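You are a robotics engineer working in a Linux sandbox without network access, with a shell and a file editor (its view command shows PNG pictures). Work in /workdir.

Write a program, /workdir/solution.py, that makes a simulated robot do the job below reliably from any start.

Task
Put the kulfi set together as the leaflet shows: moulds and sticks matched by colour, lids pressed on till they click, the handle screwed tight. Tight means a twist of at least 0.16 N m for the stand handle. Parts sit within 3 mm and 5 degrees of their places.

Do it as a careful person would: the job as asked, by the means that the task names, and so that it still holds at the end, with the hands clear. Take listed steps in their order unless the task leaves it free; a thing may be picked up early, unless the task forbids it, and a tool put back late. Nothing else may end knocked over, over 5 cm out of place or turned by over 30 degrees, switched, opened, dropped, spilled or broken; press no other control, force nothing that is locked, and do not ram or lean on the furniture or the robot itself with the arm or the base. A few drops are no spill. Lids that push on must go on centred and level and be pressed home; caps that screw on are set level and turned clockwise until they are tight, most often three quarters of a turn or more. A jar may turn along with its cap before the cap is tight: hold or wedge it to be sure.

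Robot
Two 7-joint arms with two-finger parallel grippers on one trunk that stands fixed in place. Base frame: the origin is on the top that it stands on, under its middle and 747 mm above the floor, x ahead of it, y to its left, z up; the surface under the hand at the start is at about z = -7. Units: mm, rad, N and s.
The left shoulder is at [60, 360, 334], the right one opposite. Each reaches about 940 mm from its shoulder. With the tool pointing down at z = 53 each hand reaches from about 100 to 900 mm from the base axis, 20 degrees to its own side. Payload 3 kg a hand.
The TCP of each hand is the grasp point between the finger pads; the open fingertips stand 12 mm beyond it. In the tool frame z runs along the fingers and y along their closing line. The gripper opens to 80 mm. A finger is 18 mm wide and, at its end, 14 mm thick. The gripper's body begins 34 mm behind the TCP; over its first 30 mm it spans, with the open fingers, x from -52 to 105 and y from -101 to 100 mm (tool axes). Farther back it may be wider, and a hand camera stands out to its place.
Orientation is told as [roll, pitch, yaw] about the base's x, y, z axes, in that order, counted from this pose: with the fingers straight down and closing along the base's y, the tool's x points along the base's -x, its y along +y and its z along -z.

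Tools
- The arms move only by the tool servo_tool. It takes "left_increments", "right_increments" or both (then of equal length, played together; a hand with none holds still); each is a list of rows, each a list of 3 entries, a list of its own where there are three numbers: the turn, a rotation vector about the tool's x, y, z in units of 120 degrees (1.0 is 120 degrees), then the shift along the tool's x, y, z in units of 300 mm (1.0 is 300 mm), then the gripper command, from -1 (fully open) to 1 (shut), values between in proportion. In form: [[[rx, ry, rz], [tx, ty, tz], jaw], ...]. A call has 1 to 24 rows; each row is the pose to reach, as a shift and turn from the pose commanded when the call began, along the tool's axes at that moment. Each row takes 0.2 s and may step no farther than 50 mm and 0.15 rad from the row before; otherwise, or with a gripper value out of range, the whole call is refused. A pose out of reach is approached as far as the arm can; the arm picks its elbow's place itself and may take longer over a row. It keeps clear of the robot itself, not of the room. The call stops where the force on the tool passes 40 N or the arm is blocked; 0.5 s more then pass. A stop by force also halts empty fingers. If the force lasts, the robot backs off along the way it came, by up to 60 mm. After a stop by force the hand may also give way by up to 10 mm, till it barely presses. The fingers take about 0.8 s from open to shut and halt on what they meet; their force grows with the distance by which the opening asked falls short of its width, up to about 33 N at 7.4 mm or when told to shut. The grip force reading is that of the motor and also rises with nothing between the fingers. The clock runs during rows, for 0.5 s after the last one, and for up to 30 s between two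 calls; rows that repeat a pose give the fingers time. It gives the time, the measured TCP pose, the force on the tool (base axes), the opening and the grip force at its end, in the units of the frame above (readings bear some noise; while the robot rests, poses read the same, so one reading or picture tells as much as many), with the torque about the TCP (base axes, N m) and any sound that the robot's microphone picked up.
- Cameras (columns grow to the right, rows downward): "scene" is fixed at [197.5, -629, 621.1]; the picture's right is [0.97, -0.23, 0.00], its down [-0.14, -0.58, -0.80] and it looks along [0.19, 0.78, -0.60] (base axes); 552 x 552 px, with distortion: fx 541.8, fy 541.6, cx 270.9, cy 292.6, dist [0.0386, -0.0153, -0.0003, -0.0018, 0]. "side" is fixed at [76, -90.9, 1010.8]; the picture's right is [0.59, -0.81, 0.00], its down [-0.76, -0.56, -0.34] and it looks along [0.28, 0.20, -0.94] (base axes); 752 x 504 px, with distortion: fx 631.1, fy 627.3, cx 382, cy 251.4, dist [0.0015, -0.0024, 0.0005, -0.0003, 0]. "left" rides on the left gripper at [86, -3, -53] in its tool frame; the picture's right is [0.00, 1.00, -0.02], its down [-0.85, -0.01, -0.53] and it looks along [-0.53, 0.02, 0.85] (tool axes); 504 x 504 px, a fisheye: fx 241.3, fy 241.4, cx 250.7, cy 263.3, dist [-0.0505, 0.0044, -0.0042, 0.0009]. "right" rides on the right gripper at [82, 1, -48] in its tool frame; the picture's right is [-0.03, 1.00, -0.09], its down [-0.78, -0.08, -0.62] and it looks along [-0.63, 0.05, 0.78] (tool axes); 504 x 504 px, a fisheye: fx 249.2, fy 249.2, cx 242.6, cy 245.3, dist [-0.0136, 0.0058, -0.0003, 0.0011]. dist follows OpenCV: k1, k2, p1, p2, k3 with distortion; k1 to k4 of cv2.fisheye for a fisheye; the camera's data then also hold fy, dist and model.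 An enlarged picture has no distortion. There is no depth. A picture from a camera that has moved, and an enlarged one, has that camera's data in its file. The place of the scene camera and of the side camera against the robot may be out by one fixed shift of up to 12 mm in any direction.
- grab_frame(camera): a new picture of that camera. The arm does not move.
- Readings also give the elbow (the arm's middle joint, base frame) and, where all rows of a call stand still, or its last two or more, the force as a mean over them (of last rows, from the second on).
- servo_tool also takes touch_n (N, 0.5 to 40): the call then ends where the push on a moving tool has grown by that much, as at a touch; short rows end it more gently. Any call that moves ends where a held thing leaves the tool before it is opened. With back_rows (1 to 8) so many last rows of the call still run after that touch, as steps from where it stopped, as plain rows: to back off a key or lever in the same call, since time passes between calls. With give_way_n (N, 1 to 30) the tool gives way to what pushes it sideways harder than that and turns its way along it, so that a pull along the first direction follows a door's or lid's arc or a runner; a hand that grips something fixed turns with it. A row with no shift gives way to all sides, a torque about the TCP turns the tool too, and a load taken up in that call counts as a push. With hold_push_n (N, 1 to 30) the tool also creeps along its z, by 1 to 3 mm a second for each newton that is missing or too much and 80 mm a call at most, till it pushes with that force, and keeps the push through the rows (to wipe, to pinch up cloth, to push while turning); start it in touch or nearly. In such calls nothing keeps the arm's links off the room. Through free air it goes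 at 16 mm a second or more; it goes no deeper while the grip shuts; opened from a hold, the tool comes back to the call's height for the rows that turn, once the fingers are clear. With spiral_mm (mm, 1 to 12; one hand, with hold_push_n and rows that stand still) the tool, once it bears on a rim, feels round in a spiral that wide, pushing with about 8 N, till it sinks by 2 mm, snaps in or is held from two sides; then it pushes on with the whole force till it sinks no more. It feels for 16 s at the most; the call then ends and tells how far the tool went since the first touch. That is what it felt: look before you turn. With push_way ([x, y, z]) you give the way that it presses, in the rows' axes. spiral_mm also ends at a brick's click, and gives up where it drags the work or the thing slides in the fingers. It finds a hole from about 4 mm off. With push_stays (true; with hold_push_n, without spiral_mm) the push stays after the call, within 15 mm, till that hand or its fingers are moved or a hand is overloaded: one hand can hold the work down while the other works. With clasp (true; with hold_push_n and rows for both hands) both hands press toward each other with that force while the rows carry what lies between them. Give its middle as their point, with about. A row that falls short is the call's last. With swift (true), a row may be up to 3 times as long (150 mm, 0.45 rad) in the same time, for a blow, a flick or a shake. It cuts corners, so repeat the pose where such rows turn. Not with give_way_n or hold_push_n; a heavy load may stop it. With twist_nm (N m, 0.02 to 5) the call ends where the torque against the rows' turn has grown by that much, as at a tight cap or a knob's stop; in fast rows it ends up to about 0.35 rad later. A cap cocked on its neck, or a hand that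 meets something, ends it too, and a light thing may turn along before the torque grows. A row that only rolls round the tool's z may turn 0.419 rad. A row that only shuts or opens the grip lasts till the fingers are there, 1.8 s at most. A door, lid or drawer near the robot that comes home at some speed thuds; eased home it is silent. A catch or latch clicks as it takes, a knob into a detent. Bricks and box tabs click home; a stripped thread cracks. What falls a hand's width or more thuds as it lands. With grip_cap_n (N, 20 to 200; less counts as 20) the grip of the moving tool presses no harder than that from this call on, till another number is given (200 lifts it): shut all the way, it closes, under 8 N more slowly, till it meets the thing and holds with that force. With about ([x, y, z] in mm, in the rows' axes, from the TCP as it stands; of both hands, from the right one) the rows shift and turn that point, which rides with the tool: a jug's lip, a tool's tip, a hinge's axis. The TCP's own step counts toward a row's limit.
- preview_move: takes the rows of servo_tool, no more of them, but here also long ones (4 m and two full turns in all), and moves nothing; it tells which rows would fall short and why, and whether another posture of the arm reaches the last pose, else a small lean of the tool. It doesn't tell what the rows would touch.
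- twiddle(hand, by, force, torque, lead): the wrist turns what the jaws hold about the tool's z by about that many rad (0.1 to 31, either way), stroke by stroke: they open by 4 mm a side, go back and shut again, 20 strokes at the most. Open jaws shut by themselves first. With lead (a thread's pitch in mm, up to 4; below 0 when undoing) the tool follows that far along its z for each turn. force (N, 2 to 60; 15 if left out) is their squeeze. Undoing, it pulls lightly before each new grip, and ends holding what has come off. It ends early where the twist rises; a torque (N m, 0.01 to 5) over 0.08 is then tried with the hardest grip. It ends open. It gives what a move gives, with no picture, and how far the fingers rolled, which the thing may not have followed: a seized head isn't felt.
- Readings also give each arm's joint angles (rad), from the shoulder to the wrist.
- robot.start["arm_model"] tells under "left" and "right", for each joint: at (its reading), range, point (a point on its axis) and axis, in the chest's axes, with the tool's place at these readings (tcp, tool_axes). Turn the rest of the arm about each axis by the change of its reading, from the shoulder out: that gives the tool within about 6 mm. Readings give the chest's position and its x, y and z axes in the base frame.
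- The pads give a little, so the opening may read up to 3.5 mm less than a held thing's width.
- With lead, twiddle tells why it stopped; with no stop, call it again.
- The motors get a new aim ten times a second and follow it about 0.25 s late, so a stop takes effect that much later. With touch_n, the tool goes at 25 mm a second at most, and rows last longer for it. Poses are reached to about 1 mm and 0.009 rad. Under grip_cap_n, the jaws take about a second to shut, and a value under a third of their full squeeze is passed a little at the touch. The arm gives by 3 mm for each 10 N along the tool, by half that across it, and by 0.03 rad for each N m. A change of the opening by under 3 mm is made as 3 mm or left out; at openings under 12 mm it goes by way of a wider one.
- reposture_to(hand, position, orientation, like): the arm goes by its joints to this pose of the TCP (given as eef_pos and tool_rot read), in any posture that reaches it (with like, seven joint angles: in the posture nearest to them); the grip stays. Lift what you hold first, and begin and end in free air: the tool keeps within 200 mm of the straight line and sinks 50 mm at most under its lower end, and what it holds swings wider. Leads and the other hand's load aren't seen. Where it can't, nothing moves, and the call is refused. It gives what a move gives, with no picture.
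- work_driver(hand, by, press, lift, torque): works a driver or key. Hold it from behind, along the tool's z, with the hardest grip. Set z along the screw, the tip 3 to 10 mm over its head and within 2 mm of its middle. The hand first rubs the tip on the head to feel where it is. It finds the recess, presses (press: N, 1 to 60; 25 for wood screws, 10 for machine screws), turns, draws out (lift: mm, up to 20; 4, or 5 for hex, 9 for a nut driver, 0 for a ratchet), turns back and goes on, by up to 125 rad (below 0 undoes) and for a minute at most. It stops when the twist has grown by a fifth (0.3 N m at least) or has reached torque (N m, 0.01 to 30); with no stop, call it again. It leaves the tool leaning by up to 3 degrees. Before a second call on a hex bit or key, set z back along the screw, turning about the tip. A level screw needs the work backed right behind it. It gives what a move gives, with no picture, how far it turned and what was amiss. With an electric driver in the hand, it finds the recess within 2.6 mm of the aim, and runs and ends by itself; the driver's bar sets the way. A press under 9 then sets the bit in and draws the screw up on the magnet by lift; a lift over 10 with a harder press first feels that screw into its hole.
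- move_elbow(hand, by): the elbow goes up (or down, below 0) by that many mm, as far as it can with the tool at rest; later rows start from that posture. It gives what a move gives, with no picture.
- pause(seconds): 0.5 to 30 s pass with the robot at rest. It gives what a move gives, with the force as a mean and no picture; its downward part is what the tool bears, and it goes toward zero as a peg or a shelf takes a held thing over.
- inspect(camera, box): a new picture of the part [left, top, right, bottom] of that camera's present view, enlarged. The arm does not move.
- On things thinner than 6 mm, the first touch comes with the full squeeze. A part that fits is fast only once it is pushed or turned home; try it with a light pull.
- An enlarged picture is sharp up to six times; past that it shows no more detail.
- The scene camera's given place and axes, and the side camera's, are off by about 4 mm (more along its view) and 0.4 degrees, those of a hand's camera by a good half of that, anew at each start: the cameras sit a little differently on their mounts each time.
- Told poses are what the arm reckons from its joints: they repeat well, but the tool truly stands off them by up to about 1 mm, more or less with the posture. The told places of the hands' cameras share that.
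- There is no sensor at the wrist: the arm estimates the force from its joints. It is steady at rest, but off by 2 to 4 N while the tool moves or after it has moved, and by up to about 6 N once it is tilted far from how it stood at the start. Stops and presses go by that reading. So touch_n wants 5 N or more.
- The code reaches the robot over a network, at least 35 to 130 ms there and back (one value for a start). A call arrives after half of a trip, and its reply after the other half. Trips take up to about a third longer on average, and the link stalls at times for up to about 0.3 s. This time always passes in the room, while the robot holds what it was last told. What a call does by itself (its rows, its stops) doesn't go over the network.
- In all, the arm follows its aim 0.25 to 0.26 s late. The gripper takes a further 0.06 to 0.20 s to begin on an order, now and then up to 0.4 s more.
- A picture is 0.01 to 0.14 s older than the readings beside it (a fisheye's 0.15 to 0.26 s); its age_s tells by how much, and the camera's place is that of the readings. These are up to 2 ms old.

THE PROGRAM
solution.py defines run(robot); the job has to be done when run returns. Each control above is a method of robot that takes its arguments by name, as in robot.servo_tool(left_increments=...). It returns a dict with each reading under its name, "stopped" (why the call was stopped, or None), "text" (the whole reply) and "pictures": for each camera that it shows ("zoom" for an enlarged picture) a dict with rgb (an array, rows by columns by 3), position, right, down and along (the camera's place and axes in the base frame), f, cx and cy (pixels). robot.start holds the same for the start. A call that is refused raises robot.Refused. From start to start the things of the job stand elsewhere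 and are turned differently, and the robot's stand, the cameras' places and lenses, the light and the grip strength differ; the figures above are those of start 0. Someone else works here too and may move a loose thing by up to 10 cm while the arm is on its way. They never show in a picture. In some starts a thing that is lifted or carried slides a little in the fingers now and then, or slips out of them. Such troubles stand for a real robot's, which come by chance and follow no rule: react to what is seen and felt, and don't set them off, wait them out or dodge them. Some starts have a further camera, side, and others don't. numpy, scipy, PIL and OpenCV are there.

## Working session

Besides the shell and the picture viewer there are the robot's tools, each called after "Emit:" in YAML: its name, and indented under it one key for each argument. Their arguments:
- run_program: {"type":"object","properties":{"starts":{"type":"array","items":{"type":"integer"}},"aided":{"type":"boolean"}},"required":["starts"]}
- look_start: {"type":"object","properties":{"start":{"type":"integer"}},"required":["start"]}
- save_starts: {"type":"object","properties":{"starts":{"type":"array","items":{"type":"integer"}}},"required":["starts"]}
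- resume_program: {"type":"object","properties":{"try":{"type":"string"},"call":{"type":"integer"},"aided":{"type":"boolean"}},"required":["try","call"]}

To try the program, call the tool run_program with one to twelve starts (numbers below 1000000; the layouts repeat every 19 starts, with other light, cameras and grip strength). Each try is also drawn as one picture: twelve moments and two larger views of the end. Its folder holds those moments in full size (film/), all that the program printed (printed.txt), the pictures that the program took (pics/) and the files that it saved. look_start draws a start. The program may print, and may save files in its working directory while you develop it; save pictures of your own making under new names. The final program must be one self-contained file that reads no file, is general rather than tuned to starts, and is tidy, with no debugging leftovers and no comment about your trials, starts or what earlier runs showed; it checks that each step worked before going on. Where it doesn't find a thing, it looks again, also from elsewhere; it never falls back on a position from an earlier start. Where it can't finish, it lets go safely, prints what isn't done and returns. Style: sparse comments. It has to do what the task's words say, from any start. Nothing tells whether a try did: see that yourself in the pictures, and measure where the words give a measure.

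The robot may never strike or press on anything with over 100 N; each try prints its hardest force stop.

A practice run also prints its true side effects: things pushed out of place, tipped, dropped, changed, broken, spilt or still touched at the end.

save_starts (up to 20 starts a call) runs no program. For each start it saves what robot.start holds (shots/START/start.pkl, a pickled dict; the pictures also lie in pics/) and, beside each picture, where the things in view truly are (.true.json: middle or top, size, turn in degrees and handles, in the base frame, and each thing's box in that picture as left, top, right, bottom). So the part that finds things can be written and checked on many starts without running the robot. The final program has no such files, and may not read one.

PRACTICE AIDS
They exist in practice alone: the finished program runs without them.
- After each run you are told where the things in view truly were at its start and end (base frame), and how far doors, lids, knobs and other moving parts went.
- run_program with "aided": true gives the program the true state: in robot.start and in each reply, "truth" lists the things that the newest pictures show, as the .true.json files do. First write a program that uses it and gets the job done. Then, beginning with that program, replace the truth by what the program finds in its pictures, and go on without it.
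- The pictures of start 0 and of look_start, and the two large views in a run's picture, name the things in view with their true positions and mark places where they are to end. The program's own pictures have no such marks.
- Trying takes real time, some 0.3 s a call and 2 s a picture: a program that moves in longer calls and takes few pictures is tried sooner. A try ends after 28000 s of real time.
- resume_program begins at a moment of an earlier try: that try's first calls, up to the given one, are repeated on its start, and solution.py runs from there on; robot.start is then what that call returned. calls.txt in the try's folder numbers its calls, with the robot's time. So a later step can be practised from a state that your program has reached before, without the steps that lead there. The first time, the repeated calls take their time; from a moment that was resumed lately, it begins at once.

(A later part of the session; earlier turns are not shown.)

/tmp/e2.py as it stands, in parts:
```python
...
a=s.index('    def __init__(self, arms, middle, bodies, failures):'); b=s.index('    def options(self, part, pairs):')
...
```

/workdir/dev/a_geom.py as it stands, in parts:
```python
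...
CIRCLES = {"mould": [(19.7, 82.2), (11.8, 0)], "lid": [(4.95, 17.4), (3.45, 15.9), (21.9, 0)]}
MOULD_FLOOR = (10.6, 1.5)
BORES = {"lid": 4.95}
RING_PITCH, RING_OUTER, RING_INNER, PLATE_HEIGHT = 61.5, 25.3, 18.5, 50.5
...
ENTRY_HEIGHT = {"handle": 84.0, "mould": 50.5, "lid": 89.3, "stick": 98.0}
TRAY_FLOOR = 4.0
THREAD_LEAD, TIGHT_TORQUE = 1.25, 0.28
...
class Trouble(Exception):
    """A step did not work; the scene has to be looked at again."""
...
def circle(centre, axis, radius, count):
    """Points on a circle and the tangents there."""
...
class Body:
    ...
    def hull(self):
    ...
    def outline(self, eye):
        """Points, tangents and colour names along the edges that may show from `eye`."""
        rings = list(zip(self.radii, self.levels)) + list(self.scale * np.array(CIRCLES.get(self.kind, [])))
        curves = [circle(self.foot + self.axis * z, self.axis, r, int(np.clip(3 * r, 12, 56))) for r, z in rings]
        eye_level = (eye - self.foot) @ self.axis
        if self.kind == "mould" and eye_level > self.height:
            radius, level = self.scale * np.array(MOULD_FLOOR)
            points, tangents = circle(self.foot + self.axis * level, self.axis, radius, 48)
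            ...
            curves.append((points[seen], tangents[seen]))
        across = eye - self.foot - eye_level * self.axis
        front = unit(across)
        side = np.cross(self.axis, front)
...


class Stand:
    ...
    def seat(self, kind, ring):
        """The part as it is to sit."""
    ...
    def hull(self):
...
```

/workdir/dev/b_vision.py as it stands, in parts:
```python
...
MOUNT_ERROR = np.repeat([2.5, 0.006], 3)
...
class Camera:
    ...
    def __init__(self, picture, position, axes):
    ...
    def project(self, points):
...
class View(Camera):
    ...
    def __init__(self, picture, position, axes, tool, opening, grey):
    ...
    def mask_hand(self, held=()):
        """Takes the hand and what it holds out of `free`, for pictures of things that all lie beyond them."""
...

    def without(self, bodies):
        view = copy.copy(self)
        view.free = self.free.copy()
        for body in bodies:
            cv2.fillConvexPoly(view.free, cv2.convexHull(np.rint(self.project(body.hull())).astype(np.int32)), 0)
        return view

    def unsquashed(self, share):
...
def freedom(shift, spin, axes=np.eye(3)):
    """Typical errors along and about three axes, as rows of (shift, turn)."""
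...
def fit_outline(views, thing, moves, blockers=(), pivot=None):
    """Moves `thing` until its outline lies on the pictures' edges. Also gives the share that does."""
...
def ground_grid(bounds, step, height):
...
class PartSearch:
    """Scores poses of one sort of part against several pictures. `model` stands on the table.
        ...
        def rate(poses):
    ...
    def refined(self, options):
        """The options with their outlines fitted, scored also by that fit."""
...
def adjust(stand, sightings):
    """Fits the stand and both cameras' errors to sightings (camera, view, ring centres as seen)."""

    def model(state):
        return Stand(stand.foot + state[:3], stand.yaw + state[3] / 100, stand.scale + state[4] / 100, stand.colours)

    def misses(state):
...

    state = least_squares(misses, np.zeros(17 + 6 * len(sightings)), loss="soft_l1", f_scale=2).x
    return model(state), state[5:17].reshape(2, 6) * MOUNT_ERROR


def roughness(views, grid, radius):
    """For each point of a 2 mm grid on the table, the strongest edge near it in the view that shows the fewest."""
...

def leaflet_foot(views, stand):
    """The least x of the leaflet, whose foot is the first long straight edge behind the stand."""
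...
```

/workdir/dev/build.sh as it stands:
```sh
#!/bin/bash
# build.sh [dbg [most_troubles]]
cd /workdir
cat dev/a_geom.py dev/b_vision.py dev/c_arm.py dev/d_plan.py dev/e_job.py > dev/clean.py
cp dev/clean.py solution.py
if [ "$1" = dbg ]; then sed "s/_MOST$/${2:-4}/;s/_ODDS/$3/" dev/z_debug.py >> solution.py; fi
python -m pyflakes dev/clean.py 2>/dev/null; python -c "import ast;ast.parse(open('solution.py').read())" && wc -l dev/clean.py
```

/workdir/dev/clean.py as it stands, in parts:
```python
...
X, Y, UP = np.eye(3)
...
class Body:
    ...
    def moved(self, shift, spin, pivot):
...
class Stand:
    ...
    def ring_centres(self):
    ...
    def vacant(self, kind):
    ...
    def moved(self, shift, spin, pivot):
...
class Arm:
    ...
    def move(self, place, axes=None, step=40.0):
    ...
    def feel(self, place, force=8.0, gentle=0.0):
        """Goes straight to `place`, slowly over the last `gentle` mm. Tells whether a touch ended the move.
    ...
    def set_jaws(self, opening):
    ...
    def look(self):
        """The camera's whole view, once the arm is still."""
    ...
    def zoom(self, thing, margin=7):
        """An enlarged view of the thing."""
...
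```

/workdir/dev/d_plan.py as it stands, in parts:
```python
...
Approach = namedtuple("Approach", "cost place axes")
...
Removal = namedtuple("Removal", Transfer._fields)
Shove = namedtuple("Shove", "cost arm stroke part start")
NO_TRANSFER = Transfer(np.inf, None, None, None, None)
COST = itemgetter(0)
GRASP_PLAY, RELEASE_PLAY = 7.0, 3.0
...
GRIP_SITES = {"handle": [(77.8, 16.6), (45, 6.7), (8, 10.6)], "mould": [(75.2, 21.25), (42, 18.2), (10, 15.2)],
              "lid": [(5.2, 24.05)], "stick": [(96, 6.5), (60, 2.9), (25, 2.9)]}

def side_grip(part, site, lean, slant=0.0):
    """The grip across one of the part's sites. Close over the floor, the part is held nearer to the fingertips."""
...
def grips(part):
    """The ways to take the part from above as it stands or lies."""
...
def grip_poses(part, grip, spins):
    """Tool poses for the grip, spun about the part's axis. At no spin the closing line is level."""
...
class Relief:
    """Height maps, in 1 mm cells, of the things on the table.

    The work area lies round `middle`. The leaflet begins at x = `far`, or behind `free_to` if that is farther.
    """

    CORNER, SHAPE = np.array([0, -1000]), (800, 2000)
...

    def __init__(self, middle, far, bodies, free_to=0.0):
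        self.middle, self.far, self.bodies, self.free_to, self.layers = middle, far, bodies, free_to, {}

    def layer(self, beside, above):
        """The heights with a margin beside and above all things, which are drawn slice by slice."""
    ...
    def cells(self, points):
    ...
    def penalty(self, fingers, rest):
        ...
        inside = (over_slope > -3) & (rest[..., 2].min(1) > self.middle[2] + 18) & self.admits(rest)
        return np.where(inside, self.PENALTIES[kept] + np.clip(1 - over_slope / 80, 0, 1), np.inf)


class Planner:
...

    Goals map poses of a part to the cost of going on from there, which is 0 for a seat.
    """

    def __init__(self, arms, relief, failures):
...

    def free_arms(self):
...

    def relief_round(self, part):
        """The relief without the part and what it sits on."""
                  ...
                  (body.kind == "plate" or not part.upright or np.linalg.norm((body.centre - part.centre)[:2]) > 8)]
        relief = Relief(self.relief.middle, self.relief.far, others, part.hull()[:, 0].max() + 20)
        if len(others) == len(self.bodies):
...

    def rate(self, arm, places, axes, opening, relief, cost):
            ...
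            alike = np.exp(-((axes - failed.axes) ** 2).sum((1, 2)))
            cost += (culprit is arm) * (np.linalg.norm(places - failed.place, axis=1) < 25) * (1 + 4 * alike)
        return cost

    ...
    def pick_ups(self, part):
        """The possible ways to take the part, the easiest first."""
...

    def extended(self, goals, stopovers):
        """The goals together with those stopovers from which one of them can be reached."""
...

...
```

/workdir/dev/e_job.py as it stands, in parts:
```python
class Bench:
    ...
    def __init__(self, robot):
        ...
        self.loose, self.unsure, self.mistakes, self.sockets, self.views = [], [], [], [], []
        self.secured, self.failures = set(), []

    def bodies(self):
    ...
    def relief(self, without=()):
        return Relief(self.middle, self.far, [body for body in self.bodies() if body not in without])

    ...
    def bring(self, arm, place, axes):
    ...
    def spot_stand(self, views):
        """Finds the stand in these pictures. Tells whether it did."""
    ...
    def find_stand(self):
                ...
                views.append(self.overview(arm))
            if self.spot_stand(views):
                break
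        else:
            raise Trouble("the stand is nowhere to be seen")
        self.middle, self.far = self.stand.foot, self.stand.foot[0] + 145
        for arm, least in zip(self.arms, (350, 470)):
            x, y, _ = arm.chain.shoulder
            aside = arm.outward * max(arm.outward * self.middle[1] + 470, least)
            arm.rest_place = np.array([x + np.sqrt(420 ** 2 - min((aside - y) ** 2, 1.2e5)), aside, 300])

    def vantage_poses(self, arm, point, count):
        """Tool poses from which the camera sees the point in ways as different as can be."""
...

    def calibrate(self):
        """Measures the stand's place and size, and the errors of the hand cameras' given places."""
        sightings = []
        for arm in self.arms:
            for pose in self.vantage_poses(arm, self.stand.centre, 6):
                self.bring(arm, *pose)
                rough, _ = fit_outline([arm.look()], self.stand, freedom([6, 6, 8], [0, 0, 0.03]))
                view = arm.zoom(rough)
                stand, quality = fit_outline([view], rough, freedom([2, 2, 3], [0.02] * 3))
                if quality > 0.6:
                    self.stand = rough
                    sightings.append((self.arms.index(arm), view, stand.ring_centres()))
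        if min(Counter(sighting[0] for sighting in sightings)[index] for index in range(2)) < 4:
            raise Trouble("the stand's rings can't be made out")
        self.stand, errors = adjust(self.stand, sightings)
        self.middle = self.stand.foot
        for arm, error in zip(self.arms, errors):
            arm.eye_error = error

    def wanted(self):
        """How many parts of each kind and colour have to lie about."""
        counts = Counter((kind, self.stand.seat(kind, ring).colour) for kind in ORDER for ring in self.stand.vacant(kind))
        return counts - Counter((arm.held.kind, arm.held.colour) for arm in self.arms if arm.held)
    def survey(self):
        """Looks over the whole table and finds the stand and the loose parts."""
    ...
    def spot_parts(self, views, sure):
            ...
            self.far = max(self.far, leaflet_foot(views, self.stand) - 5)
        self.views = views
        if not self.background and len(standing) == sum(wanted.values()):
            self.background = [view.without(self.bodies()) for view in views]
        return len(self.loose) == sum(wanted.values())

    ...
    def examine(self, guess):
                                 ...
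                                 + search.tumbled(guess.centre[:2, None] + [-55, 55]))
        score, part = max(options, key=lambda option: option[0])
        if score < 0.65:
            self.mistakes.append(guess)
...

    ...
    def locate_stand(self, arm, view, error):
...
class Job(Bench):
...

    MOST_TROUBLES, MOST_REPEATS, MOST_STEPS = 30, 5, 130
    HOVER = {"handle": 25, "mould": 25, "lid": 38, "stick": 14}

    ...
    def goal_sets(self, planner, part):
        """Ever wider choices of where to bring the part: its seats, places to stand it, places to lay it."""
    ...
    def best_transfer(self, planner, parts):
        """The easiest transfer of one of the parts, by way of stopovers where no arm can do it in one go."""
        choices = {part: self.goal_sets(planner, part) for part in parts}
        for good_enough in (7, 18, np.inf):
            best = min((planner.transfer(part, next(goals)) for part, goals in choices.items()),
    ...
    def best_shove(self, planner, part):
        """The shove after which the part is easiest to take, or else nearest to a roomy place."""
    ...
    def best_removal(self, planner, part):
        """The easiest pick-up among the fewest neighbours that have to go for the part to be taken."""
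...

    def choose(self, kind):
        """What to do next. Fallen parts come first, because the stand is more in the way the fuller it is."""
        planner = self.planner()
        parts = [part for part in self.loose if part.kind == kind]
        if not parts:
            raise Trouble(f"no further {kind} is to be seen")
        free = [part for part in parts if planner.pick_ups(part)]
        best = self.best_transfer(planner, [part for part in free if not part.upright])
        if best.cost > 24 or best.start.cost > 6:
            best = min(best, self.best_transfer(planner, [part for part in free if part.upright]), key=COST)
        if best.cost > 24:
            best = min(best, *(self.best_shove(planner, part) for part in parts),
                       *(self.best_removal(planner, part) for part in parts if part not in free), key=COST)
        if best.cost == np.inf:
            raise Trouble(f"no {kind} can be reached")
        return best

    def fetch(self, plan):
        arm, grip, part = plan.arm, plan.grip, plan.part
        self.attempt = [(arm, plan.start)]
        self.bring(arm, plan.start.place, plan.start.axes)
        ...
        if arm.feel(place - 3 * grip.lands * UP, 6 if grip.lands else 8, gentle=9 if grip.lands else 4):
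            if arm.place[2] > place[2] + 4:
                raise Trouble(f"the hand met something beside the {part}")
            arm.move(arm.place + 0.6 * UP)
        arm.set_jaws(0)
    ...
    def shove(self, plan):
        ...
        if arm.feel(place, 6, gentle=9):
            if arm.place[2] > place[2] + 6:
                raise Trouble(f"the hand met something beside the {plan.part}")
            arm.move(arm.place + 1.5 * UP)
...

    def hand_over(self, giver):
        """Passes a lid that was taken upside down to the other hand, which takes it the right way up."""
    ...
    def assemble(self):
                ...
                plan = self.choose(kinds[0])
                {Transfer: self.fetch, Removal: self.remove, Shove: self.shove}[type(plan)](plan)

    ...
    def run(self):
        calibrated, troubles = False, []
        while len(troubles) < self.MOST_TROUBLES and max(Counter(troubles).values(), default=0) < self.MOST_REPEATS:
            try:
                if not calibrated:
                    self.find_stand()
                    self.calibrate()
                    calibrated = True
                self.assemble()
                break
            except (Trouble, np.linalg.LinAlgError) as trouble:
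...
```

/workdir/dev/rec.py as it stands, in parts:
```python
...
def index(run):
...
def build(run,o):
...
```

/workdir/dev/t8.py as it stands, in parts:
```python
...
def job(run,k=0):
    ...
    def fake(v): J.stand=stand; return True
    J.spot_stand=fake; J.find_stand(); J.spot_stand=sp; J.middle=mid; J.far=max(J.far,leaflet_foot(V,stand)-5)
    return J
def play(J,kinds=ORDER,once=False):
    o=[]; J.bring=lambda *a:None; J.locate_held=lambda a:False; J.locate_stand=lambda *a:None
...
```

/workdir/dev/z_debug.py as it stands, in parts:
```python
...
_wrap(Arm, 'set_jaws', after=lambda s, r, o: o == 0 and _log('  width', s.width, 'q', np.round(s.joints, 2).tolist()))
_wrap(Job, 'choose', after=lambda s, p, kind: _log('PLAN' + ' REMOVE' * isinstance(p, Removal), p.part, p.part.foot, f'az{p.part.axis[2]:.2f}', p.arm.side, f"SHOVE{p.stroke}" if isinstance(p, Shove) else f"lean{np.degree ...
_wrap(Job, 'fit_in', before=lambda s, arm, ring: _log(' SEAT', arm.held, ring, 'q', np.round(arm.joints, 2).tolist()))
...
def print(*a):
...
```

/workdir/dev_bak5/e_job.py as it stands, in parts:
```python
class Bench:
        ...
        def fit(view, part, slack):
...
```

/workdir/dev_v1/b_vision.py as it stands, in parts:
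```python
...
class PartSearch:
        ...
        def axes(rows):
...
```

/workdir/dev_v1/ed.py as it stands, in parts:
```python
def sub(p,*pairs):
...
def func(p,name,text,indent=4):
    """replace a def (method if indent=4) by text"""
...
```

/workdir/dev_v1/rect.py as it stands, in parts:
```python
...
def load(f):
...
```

View /workdir/my/a.png

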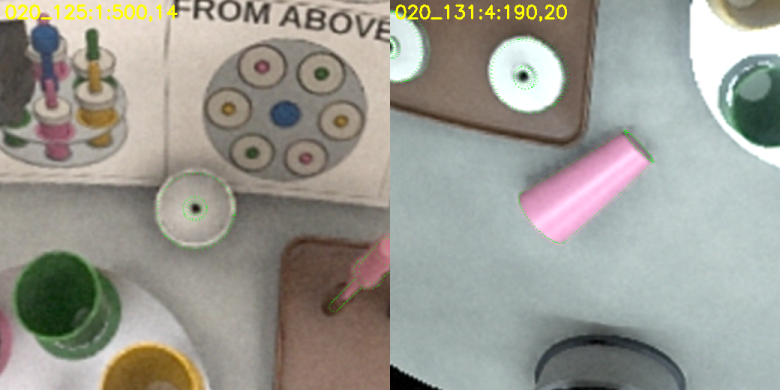

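```bash
cd /workdir && export OMP_NUM_THREADS=1
cat > /tmp/e1.py <<'EOF'
import sys; sys.path.insert(0,'dev')
from ed import *
sub('a_geom.py',
 ("MOULD_FLOOR = (10.6, 1.5)\n","MOULD_FLOOR, LID_HOLE = (10.6, 1.5), (3.9, 10.0)\n"),
 ("""        across = eye - self.foot - eye_level * self.axis
""","""        if self.kind == "lid" and eye_level < -0.55 * np.linalg.norm(eye - self.foot):
            radius, level = self.scale * np.array(LID_HOLE)
            curves.append(circle(self.foot + self.axis * level, self.axis, radius, 64))
        across = eye - self.foot - eye_level * self.axis
"""))
sub('d_plan.py',
 ("part.hull()[:, 0].max() + 20)","part.hull()[:, 0].max() - 8)"),
 ("Relief(self.relief.middle, self.relief.far, others,","Relief(self.relief.middle, self.relief.far, self.relief.ledges, others,"),
 ("""    def __init__(self, middle, far, bodies, free_to=0.0):
        self.middle, self.far, self.bodies, self.free_to, self.layers = middle, far, bodies, free_to, {}
""","""    def __init__(self, middle, far, ledges, bodies, free_to=0.0):
        self.middle, self.far, self.ledges, self.bodies, self.free_to = middle, far, ledges, bodies, free_to
        self.layers = {}
"""),
 ("""or behind `free_to` if that is farther.
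""","""or behind `free_to` if that is farther.
    `ledges` marks the cells in which an edge shows on the table, such as a tray's rim.
"""),
 ("""        return np.where(inside, self.PENALTIES[kept] + np.clip(1 - over_slope / 80, 0, 1), np.inf)
""","""        on_ledge = (self.ledges.ravel()[cells] & (heights < self.middle[2] + TRAY_RIM)).sum(1)
        cost = self.PENALTIES[kept] + np.clip(1 - over_slope / 80, 0, 1) + np.minimum(on_ledge, 6)
        return np.where(inside, cost, np.inf)
"""),
 ("""            cost += (culprit is arm) * (np.linalg.norm(places - failed.place, axis=1) < 25) * (1 + 4 * alike)
""","""            apart = np.linalg.norm(places - failed.place, axis=1)
            cost += (culprit is arm) * (apart < 25) * (1 + 4 * alike)
            cost += (culprit is None) * (apart < 15) * 7 * (axes[:, :, 1] @ failed.axes[:, 1]) ** 4
"""),
 ("""which is 0 for a seat.
""","""which is 0 for a seat.
    Failures are pairs of arm and approach, with no arm where something was in the fingers' way.
"""))
sub('a_geom.py',("TRAY_FLOOR = 4.0","TRAY_FLOOR, TRAY_RIM = 4.0, 14.0"))
sub('b_vision.py',('''def leaflet_foot(''','''def find_ledges(views, bodies, bounds, table):
    """A map, in 1 mm cells, of the edges that show on the table between the bodies."""
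    rough = roughness([view.without(bodies, 7) for view in views], ground_grid(bounds, 2, table + 9), 3)
    return ((rough > 0.06) & (rough < 1)).repeat(2, axis=0).repeat(2, axis=1)


def leaflet_foot('''),
("""    def without(self, bodies):
        view = copy.copy(self)
        view.free = self.free.copy()
        for body in bodies:
            cv2.fillConvexPoly(view.free, cv2.convexHull(np.rint(self.project(body.hull())).astype(np.int32)), 0)
        return view
""","""    def without(self, bodies, margin=1):
        view, free = copy.copy(self), self.free.copy()
        for body in bodies:
            cv2.fillConvexPoly(free, cv2.convexHull(np.rint(self.project(body.hull())).astype(np.int32)), 0)
        view.free = cv2.erode(free, np.ones((margin, margin)))
        return view
"""))
sub('e_job.py',
 ("Relief(self.middle, self.far, [","Relief(self.middle, self.far, self.ledges, ["),
 ("        self.secured, self.failures = set(), []\n","        self.ledges = np.zeros(Relief.SHAPE, bool)\n        self.secured, self.failures = set(), []\n"),
 ("        self.views = views\n","        self.views = views\n        self.ledges = find_ledges(views, self.bodies(), zip(Relief.CORNER, Relief.CORNER + Relief.SHAPE), self.middle[2])\n"),
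 ("""            if arm.place[2] > place[2] + 4:
""","""            if arm.place[2] > place[2] + 4:
                self.attempt.append((None, plan.start))
"""),
 ("arm.place[2] > place[2] + 6:\n            raise Trouble(f\"the {spot} found","arm.place[2] > place[2] + (6 if spot.upright else 10):\n            raise Trouble(f\"the {spot} found"))
sub('t8.py',("    return J\ndef play","    J.ledges=find_ledges(V,J.bodies(),zip(Relief.CORNER,Relief.CORNER+Relief.SHAPE),mid[2])\n    return J\ndef play"))
EOF
python /tmp/e1.py && dev/build.sh dbg 16 && cat > /tmp/q.py <<'EOF'
import sys; sys.path.insert(0,'dev')
from t8 import *
ims=[]
for run,k in (('020_start129',2),('020_start131',4),('020_start127',0),('019_start116',0)):
    J=job('runs/'+run,k); im=np.dstack([J.ledges*255]*3).astype(np.uint8)
    for b in J.bodies(): cv2.polylines(im,[cv2.convexHull(np.rint(b.hull()[:,1::-1]-Relief.CORNER[::-1]).astype(np.int32))],True,(0,0,255),2)
    y=int(J.middle[1])+1000; ims.append(cv2.resize(im[100:640,y-540:y+540][::-1,::-1],(700,350),interpolation=cv2.INTER_AREA))
cv2.imwrite('my/a.png',np.vstack([np.hstack(ims[:2]),np.hstack(ims[2:])]))
for run in ('020_start126','020_start125','019_start117','020_start130'):
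    run='runs/'+run; n=0
    for t,w,d,truth in pickle.load(open(f'{run}/rec.pkl','rb')):
        if t=='refined' and len(d[0])<4 and d[1][1]=='lid' and n<2:
            V,m,bl,o,r=build(run,d); n+=1
            for v in V: v.mask_hand()
            f=PartSearch(m,V,bl).refined(o); print(run,V[0].n,*[f'{b[0]:.2f}({a[0]:.2f})t{np.degrees(b[1].tilt):.0f}' for a,b in sorted(zip(o,f),key=lambda x:-x[1][0])[:6]])
EOF
python /tmp/q.py
```

```text
1845 dev/clean.py
runs/020_start126 480 0.85(0.70)t179 0.84(0.70)t1 0.67(0.82)t131 0.65(0.83)t46 0.65(0.82)t100 0.64(0.79)t78
runs/020_start125 439 0.94(0.92)t161 0.81(0.70)t161 0.81(0.87)t168 0.80(0.96)t26 0.73(0.86)t40 0.68(0.70)t19
runs/020_start125 511 0.86(0.89)t178 0.82(0.70)t165 0.73(0.89)t13 0.73(0.86)t115 0.68(0.70)t16 0.64(0.87)t53
runs/019_start117 682 0.84(0.80)t175 0.83(0.70)t180 0.81(0.77)t168 0.78(0.78)t30 0.77(0.77)t29 0.76(0.77)t110
runs/019_start117 755 0.89(0.82)t180 0.83(0.70)t179 0.81(0.80)t10 0.79(0.79)t29 0.76(0.77)t47 0.76(0.70)t3
runs/020_start130 511 0.84(0.70)t0 0.72(0.70)t179 0.70(0.84)t108 0.70(0.82)t87 0.70(0.83)t119 0.67(0.85)t54
runs/020_start130 725 0.97(0.99)t0 0.83(0.70)t0 0.82(0.99)t165 0.81(0.93)t16 0.80(0.95)t162 0.69(0.70)t180
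```

View /workdir/my/a.png

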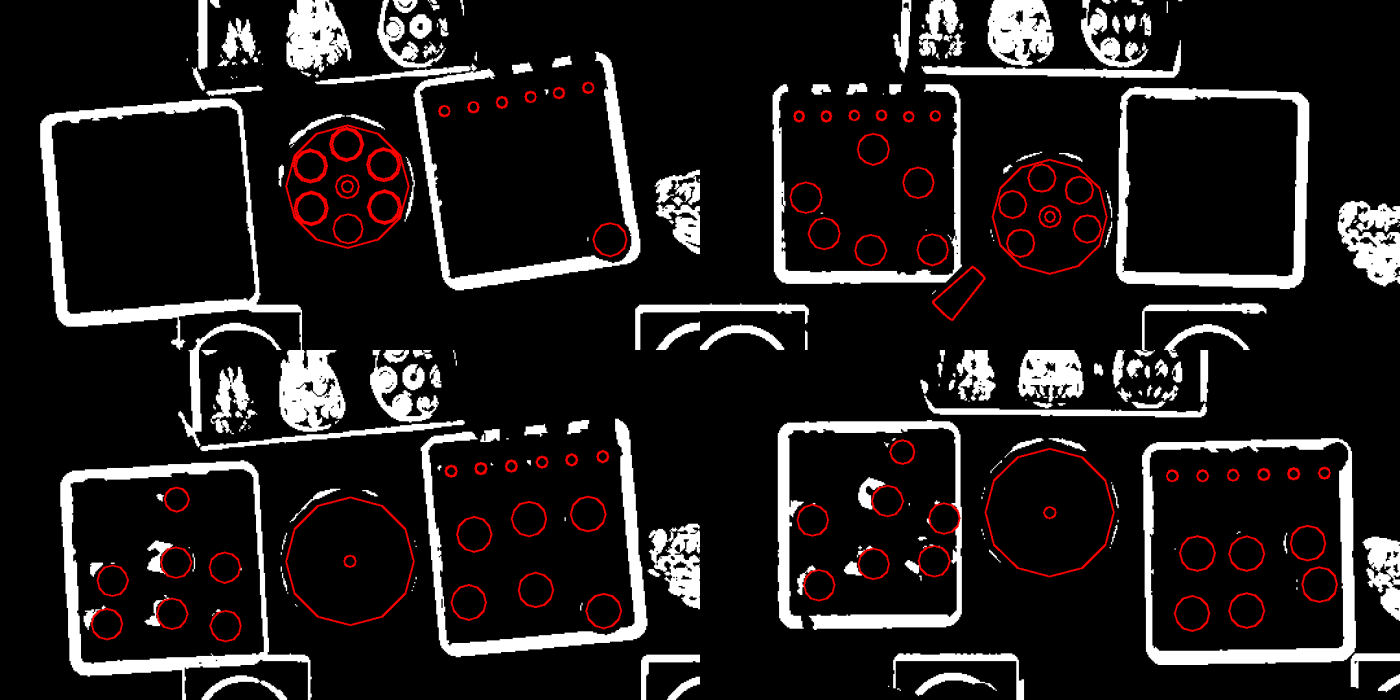

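```bash
cd /workdir && export OMP_NUM_THREADS=1 && cat > /tmp/e1.py <<'EOF'
import sys; sys.path.insert(0,'dev')
from ed import *
sub('d_plan.py',
 ('''Shove = namedtuple("Shove", "cost arm stroke part start")
''','''Shove = namedtuple("Shove", "cost arm stroke part start")
Relocation = namedtuple("Relocation", Shove._fields)
'''),
 (''' "stick": [(96, 6.5), (60, 2.9), (25, 2.9)]}''',''' "stick": [(96, 6.5), (60, 2.9), (25, 2.9)], "post": [(66, 7.8)]}'''),
 ('''    def extended(self, goals, stopovers):''','''    def relocation(self, kind, shift):
        """The easiest way to carry the stand, without turning it, by its handle or post."""
        part = next(body for body in self.bodies if body.kind == kind)
        others = [body for body in self.bodies if np.linalg.norm((body.centre - part.centre)[:2]) > 80 * part.scale]
        reliefs = self.relief_round(part), Relief(self.relief.middle, self.relief.far, self.relief.ledges, others)
        plans = []
        for arm, grip in product(self.free_arms(), grips(part)):
            places, axes = grip_poses(part, grip, np.radians(np.arange(0, 360, 15)))
            cost = np.zeros(len(places))
            for offset, relief in zip((0, shift), reliefs):
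                cost = self.rate(arm, places + offset, axes, grip.width + GRASP_PLAY, relief, cost)
            start = Approach(cost.min(), places[cost.argmin()], axes[cost.argmin()])
            plans.append(Relocation(start.cost, arm, shift, part, start))
        return min(plans, key=COST, default=NO_TRANSFER)

    def extended(self, goals, stopovers):'''))
sub('e_job.py',
 ("""        score, part = max(options, key=lambda option: option[0])
""","""        score, part = max(options, key=lambda option: option[0] + 0.05 * option[1].upright)
"""),
 ("""            raise Trouble("the stand is nowhere to be seen")
        self.middle, self.far = self.stand.foot, self.stand.foot[0] + 145
""","""            raise Trouble("the stand is nowhere to be seen")

    def mark_out(self):
        \"\"\"Lays the work area and the arms' rest places round the stand.\"\"\"
        self.middle, self.far = self.stand.foot, self.stand.foot[0] + 145
"""),
 ("""            if self.spot_stand(views):
                break
        else:
            raise Trouble("the stand is nowhere to be seen")
""","""            if self.spot_stand(views):
                return
        raise Trouble("the stand is nowhere to be seen")
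"""),
 ("""        calibrated, troubles = False, []
""","""        marked, calibrated, troubles = False, False, []
"""),
 ("""                    self.find_stand()
""","""                    self.find_stand()
                    if not marked:
                        self.mark_out()
                    marked = True
"""),
 ('''    def choose(self, kind):''','''    def elbow_room(self, places):
        return np.min([np.linalg.norm((places - arm.chain.shoulder)[..., :2], axis=-1) for arm in self.arms], axis=0)

    def stand_shifts(self):
        """Straight ways, each well apart from the others, along which the stand can go to a free place."""
        foot, radius = self.stand.foot, self.stand.radius
        relief = Relief(self.middle, self.far, self.ledges, self.loose + self.sockets)
        free = cv2.circle(1 - self.ledges.astype(np.uint8), np.rint(foot[:2] - relief.CORNER)[::-1].astype(int).tolist(),
                          int(radius + 20), 1, -1)
        free[relief.layer(0, 0).reshape(free.shape) > foot[2]] = 0
        room = cv2.distanceTransform(free, cv2.DIST_L2, 5).ravel()
        shifts = ground_grid([(-130, 131)] * 2, 5, 0).reshape(-1, 3)
        along = room[relief.cells(np.linspace(foot, foot + shifts, 14))]
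        handy = self.elbow_room(foot + shifts)
        merit = np.minimum(handy, 330) / 3 + np.minimum(along[-1] - radius, 30)
        merit[(along.min(0) < min(radius + 3, along[0, 0] - 1)) | (along[-1] < radius + 5) | (handy < self.CRAMPED + 10)
              | (foot[0] + shifts[:, 0] + radius > self.far - 25)] = 0
        chosen = [0 * UP]
        while True:
            merit[np.linalg.norm(shifts - chosen[-1], axis=1) < 40] = 0
            if len(chosen) > 4 or not merit.any():
                return chosen[1:]
            chosen.append(shifts[merit.argmax()])

    def best_relocation(self, planner, parts):
        """The move of the stand after which one of the parts is easiest to bring home."""
        best = NO_TRANSFER
        for shift in self.stand_shifts():
            plan = planner.relocation("post" if self.stand.vacant("handle") else "handle", shift)
            if plan.cost < best.cost:
                later = copy.copy(self)
                later.stand = self.stand.moved(shift, 0 * UP, self.stand.foot)
                cost = plan.cost + 15 + later.best_transfer(later.planner(), parts).cost
                best = min(best, plan._replace(cost=cost), key=COST)
        return best

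    def choose(self, kind):'''),
 ("""        choices = {part: self.goal_sets(planner, part) for part in parts}
""","""        choices = {part: self.goal_sets(planner, part) for part in parts if planner.pick_ups(part)}
"""),
 ('''    HOVER = {''','''    CRAMPED = 250
    HOVER = {'''),
 ('''    def hand_over(self, giver):''','''    def relocate(self, plan):
        """Carries the stand, just clear of the table, to another place."""
        arm, width = plan.arm, side_grip(plan.part, 0, 0.0).width
        self.attempt = [(arm, plan.start)]
        self.bring(arm, plan.start.place, plan.start.axes)
        arm.set_jaws(width + GRASP_PLAY)
        self.locate_stand(arm, arm.look(), 4)
        place = plan.start.place + (self.stand.foot - plan.part.foot) * [1, 1, 0]
        arm.move(np.r_[place[:2], arm.place[2]])
        if arm.feel(place, gentle=4) and arm.place[2] > place[2] + 4:
            raise Trouble("the hand met something above the stand")
        arm.set_jaws(0)
        if abs(arm.width - width) < 5:
            arm.move(arm.place + 6 * UP, step=3)
            arm.feel(arm.place + plan.stroke, 10)
            arm.feel(arm.place - 7 * UP, 12, gentle=7)
        arm.set_jaws(width + GRASP_PLAY)
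        arm.move(arm.place + 50 * UP, step=15)
        self.failures.append(self.attempt.pop())
        self.survey()

    def hand_over(self, giver):'''),
 ("""                {Transfer: self.fetch, Removal: self.remove, Shove: self.shove}[type(plan)](plan)""",
  """                steps = {Transfer: self.fetch, Removal: self.remove, Shove: self.shove, Relocation: self.relocate}
                steps[type(plan)](plan)"""))
func('e_job.py','choose','''    def choose(self, kind):
        """What to do next. Fallen parts come first, because the stand is more in the way the fuller it is."""
        planner = self.planner()
        parts = [part for part in self.loose if part.kind == kind]
        if not parts:
            raise Trouble(f"no further {kind} is to be seen")
        if self.elbow_room(self.stand.foot) < self.CRAMPED:
            best = self.best_relocation(planner, parts)
            if best.cost < 45:
                return best
        best = self.best_transfer(planner, [part for part in parts if not part.upright])
        if best.cost > 24 or best.start.cost > 6:
            best = min(best, self.best_transfer(planner, [part for part in parts if part.upright]), key=COST)
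        if best.cost > 24:
            best = min(best, self.best_relocation(planner, parts), *(self.best_shove(planner, part) for part in parts),
                       *(self.best_removal(planner, part) for part in parts if not planner.pick_ups(part)), key=COST)
        if best.cost == np.inf:
            raise Trouble(f"no {kind} can be reached")
        return best
''')
func('e_job.py','calibrate','''    def calibrate(self):
        """Measures the stand's place and size, and the errors of the hand cameras' given places."""
        sightings = []
        for arm in self.arms:
            for pose in self.vantage_poses(arm, self.stand.centre, 6):
                with suppress(Trouble):
                    self.bring(arm, *pose)
                rough, _ = fit_outline([arm.look()], self.stand, freedom([6, 6, 8], [0, 0, 0.03]))
                view = arm.zoom(rough)
                stand, quality = fit_outline([view], rough, freedom([2, 2, 3], [0.02] * 3))
                if quality > 0.6:
                    self.stand = rough
                    sightings.append((self.arms.index(arm), view, stand.ring_centres()))
            if sum(camera == self.arms.index(arm) for camera, _, _ in sightings) < 4:
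                raise Trouble("the stand's rings can't be made out")
        self.stand, errors, misfit = adjust(self.stand, sightings)
        if misfit > 6:
            raise Trouble("the pictures of the stand don't agree")
        self.middle = np.r_[self.middle[:2], self.stand.foot[2]]
        for arm, error in zip(self.arms, errors):
            arm.eye_error = error
''')
sub('b_vision.py',("""    state = least_squares(misses, np.zeros(17 + 6 * len(sightings)), loss="soft_l1", f_scale=2).x
    return model(state), state[5:17].reshape(2, 6) * MOUNT_ERROR
""","""    fit = least_squares(misses, np.zeros(17 + 6 * len(sightings)), loss="soft_l1", f_scale=2)
    return model(fit.x), fit.x[5:17].reshape(2, 6) * MOUNT_ERROR, np.abs(fit.fun).max()
"""),("""to sightings (camera, view, ring centres as seen).\"\"\"
""","""to sightings (camera, view, ring centres as seen).

    Also gives the worst misfit, as a multiple of what is typical.
    \"\"\"
"""))
sub('t8.py',("J.spot_stand=fake; J.find_stand(); J.spot_stand=sp;","J.mark_out();"))
sub('z_debug.py',("isinstance(p, Shove) else","isinstance(p, (Shove, Relocation)) else"),("' REMOVE' * isinstance(p, Removal)","' REMOVE' * isinstance(p, Removal) + ' RELOCATE' * isinstance(p, Relocation)"))
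EOF
python /tmp/e1.py && dev/build.sh dbg 16 && cat > /tmp/q.py <<'EOF'
import sys; sys.path.insert(0,'dev')
from t8 import *
from types import SimpleNamespace as NS
o=[]
for run in sorted(glob.glob('runs/019_*')+glob.glob('runs/020_*')):
    for t,w,d,truth in pickle.load(open(f'{run}/rec.pkl','rb')):
        if t=='adjust':
            st=build(run,d[0]); S=[(c,NS(position=v[3],axes=v[4]),r) for c,v,r in d[1]]; m=adjust(st,S)[2]
            ex=[adjust(st,[(c,v,r+(i>=k)*np.array([d_,0,0])) for i,(c,v,r) in enumerate(S)])[2] for k,d_ in ((3,5),(6,8))] if len(o)<3 else []
            o.append('%.1f'%m+''.join('/%.0f'%e for e in ex))
print(*o)
J=job('runs/018_start105'); J.stand=J.stand.moved(np.array([-95,13,0.]),0*UP,J.stand.foot)
print([len(J.vantage_poses(a,J.stand.centre,6)) for a in J.arms],J.stand.foot,J.stand_shifts()); p=J.choose('handle'); print(type(p).__name__,p.cost,p.arm.side,p.stroke,p.start.axes[:,2]*100)
EOF
(python /tmp/q.py > /tmp/o1 2>&1 & python dev/t15.py 018_110:-1 017_7:-1 018_100:-1 020_131:-1 020_125:-1 020_129:2 > /tmp/o2 2>&1; wait); cat /tmp/o1 /tmp/o2
```

```text
1934 dev/clean.py
1.9/5/10 1.5/7/12 1.0/9/10 1.7 1.5 1.5 1.7 2.1 1.6 1.3 1.6 1.0 1.4 1.4 1.7 1.0 1.0 1.2 1.3 1.5 1.9
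[6, 6] [224. 218.  -4.] [array([ 95, -15,   0])]
Relocation 19.611417100048758 right [ 95 -15   0] [   0.    0. -100.]
018_110:-1 Relocation blue handle [352. 189.  76.] right 17.0/0.0 [-120  -30    0] 53s
017_7:-1 Shove yellow mould [326. 277.  13.] right 69.3/1.5 [30. 33.  0.] 47s
018_100:-1 no stick can be reached
020_131:-1 Transfer pink mould [219.  -6.   4.] left 24.2/6.8  220s
020_125:-1 Transfer white lid [ 235. -163.    1.] left 0.4/0.0  24s
020_129:2 Transfer white lid [ 270. -216.    4.] left 5.3/0.7  13s
```

```bash
cd /workdir && ls && wc -l dev/*.py solution.py && cat dev/build.sh
```

```text
dev
dev_bak5
dev_bak6
dev_bak7
dev_v1
my
pics
runs
shots
solution.py
start0
   266 dev/a_geom.py
   478 dev/b_vision.py
   226 dev/c_arm.py
  1934 dev/clean.py
   262 dev/d_plan.py
   702 dev/e_job.py
    12 dev/ed.py
    25 dev/kin.py
    51 dev/lib0.py
    44 dev/mc.py
    12 dev/mcv.py
    24 dev/mcw.py
    13 dev/ov.py
    44 dev/rec.py
    25 dev/rect.py
    37 dev/shape.py
    17 dev/sheet.py
    30 dev/st.py
    12 dev/sv.py
    31 dev/t1.py
     7 dev/t10.py
    14 dev/t11.py
    14 dev/t12.py
    12 dev/t13.py
     6 dev/t14.py
    12 dev/t15.py
    10 dev/t2.py
    31 dev/t3.py
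    24 dev/t4.py
    15 dev/t5.py
    12 dev/t6.py
    20 dev/t7.py
    37 dev/t8.py
    20 dev/t9.py
    13 dev/tr.py
    29 dev/why.py
   102 dev/z_debug.py
  2036 solution.py
  6659 total
#!/bin/bash
# build.sh [dbg [most_troubles]]
cd /workdir
cat dev/a_geom.py dev/b_vision.py dev/c_arm.py dev/d_plan.py dev/e_job.py > dev/clean.py
cp dev/clean.py solution.py
if [ "$1" = dbg ]; then sed "s/_MOST$/${2:-4}/;s/_ODDS/$3/" dev/z_debug.py >> solution.py; fi
python -m pyflakes dev/clean.py 2>/dev/null; python -c "import ast;ast.parse(open('solution.py').read())" && wc -l dev/clean.py
```

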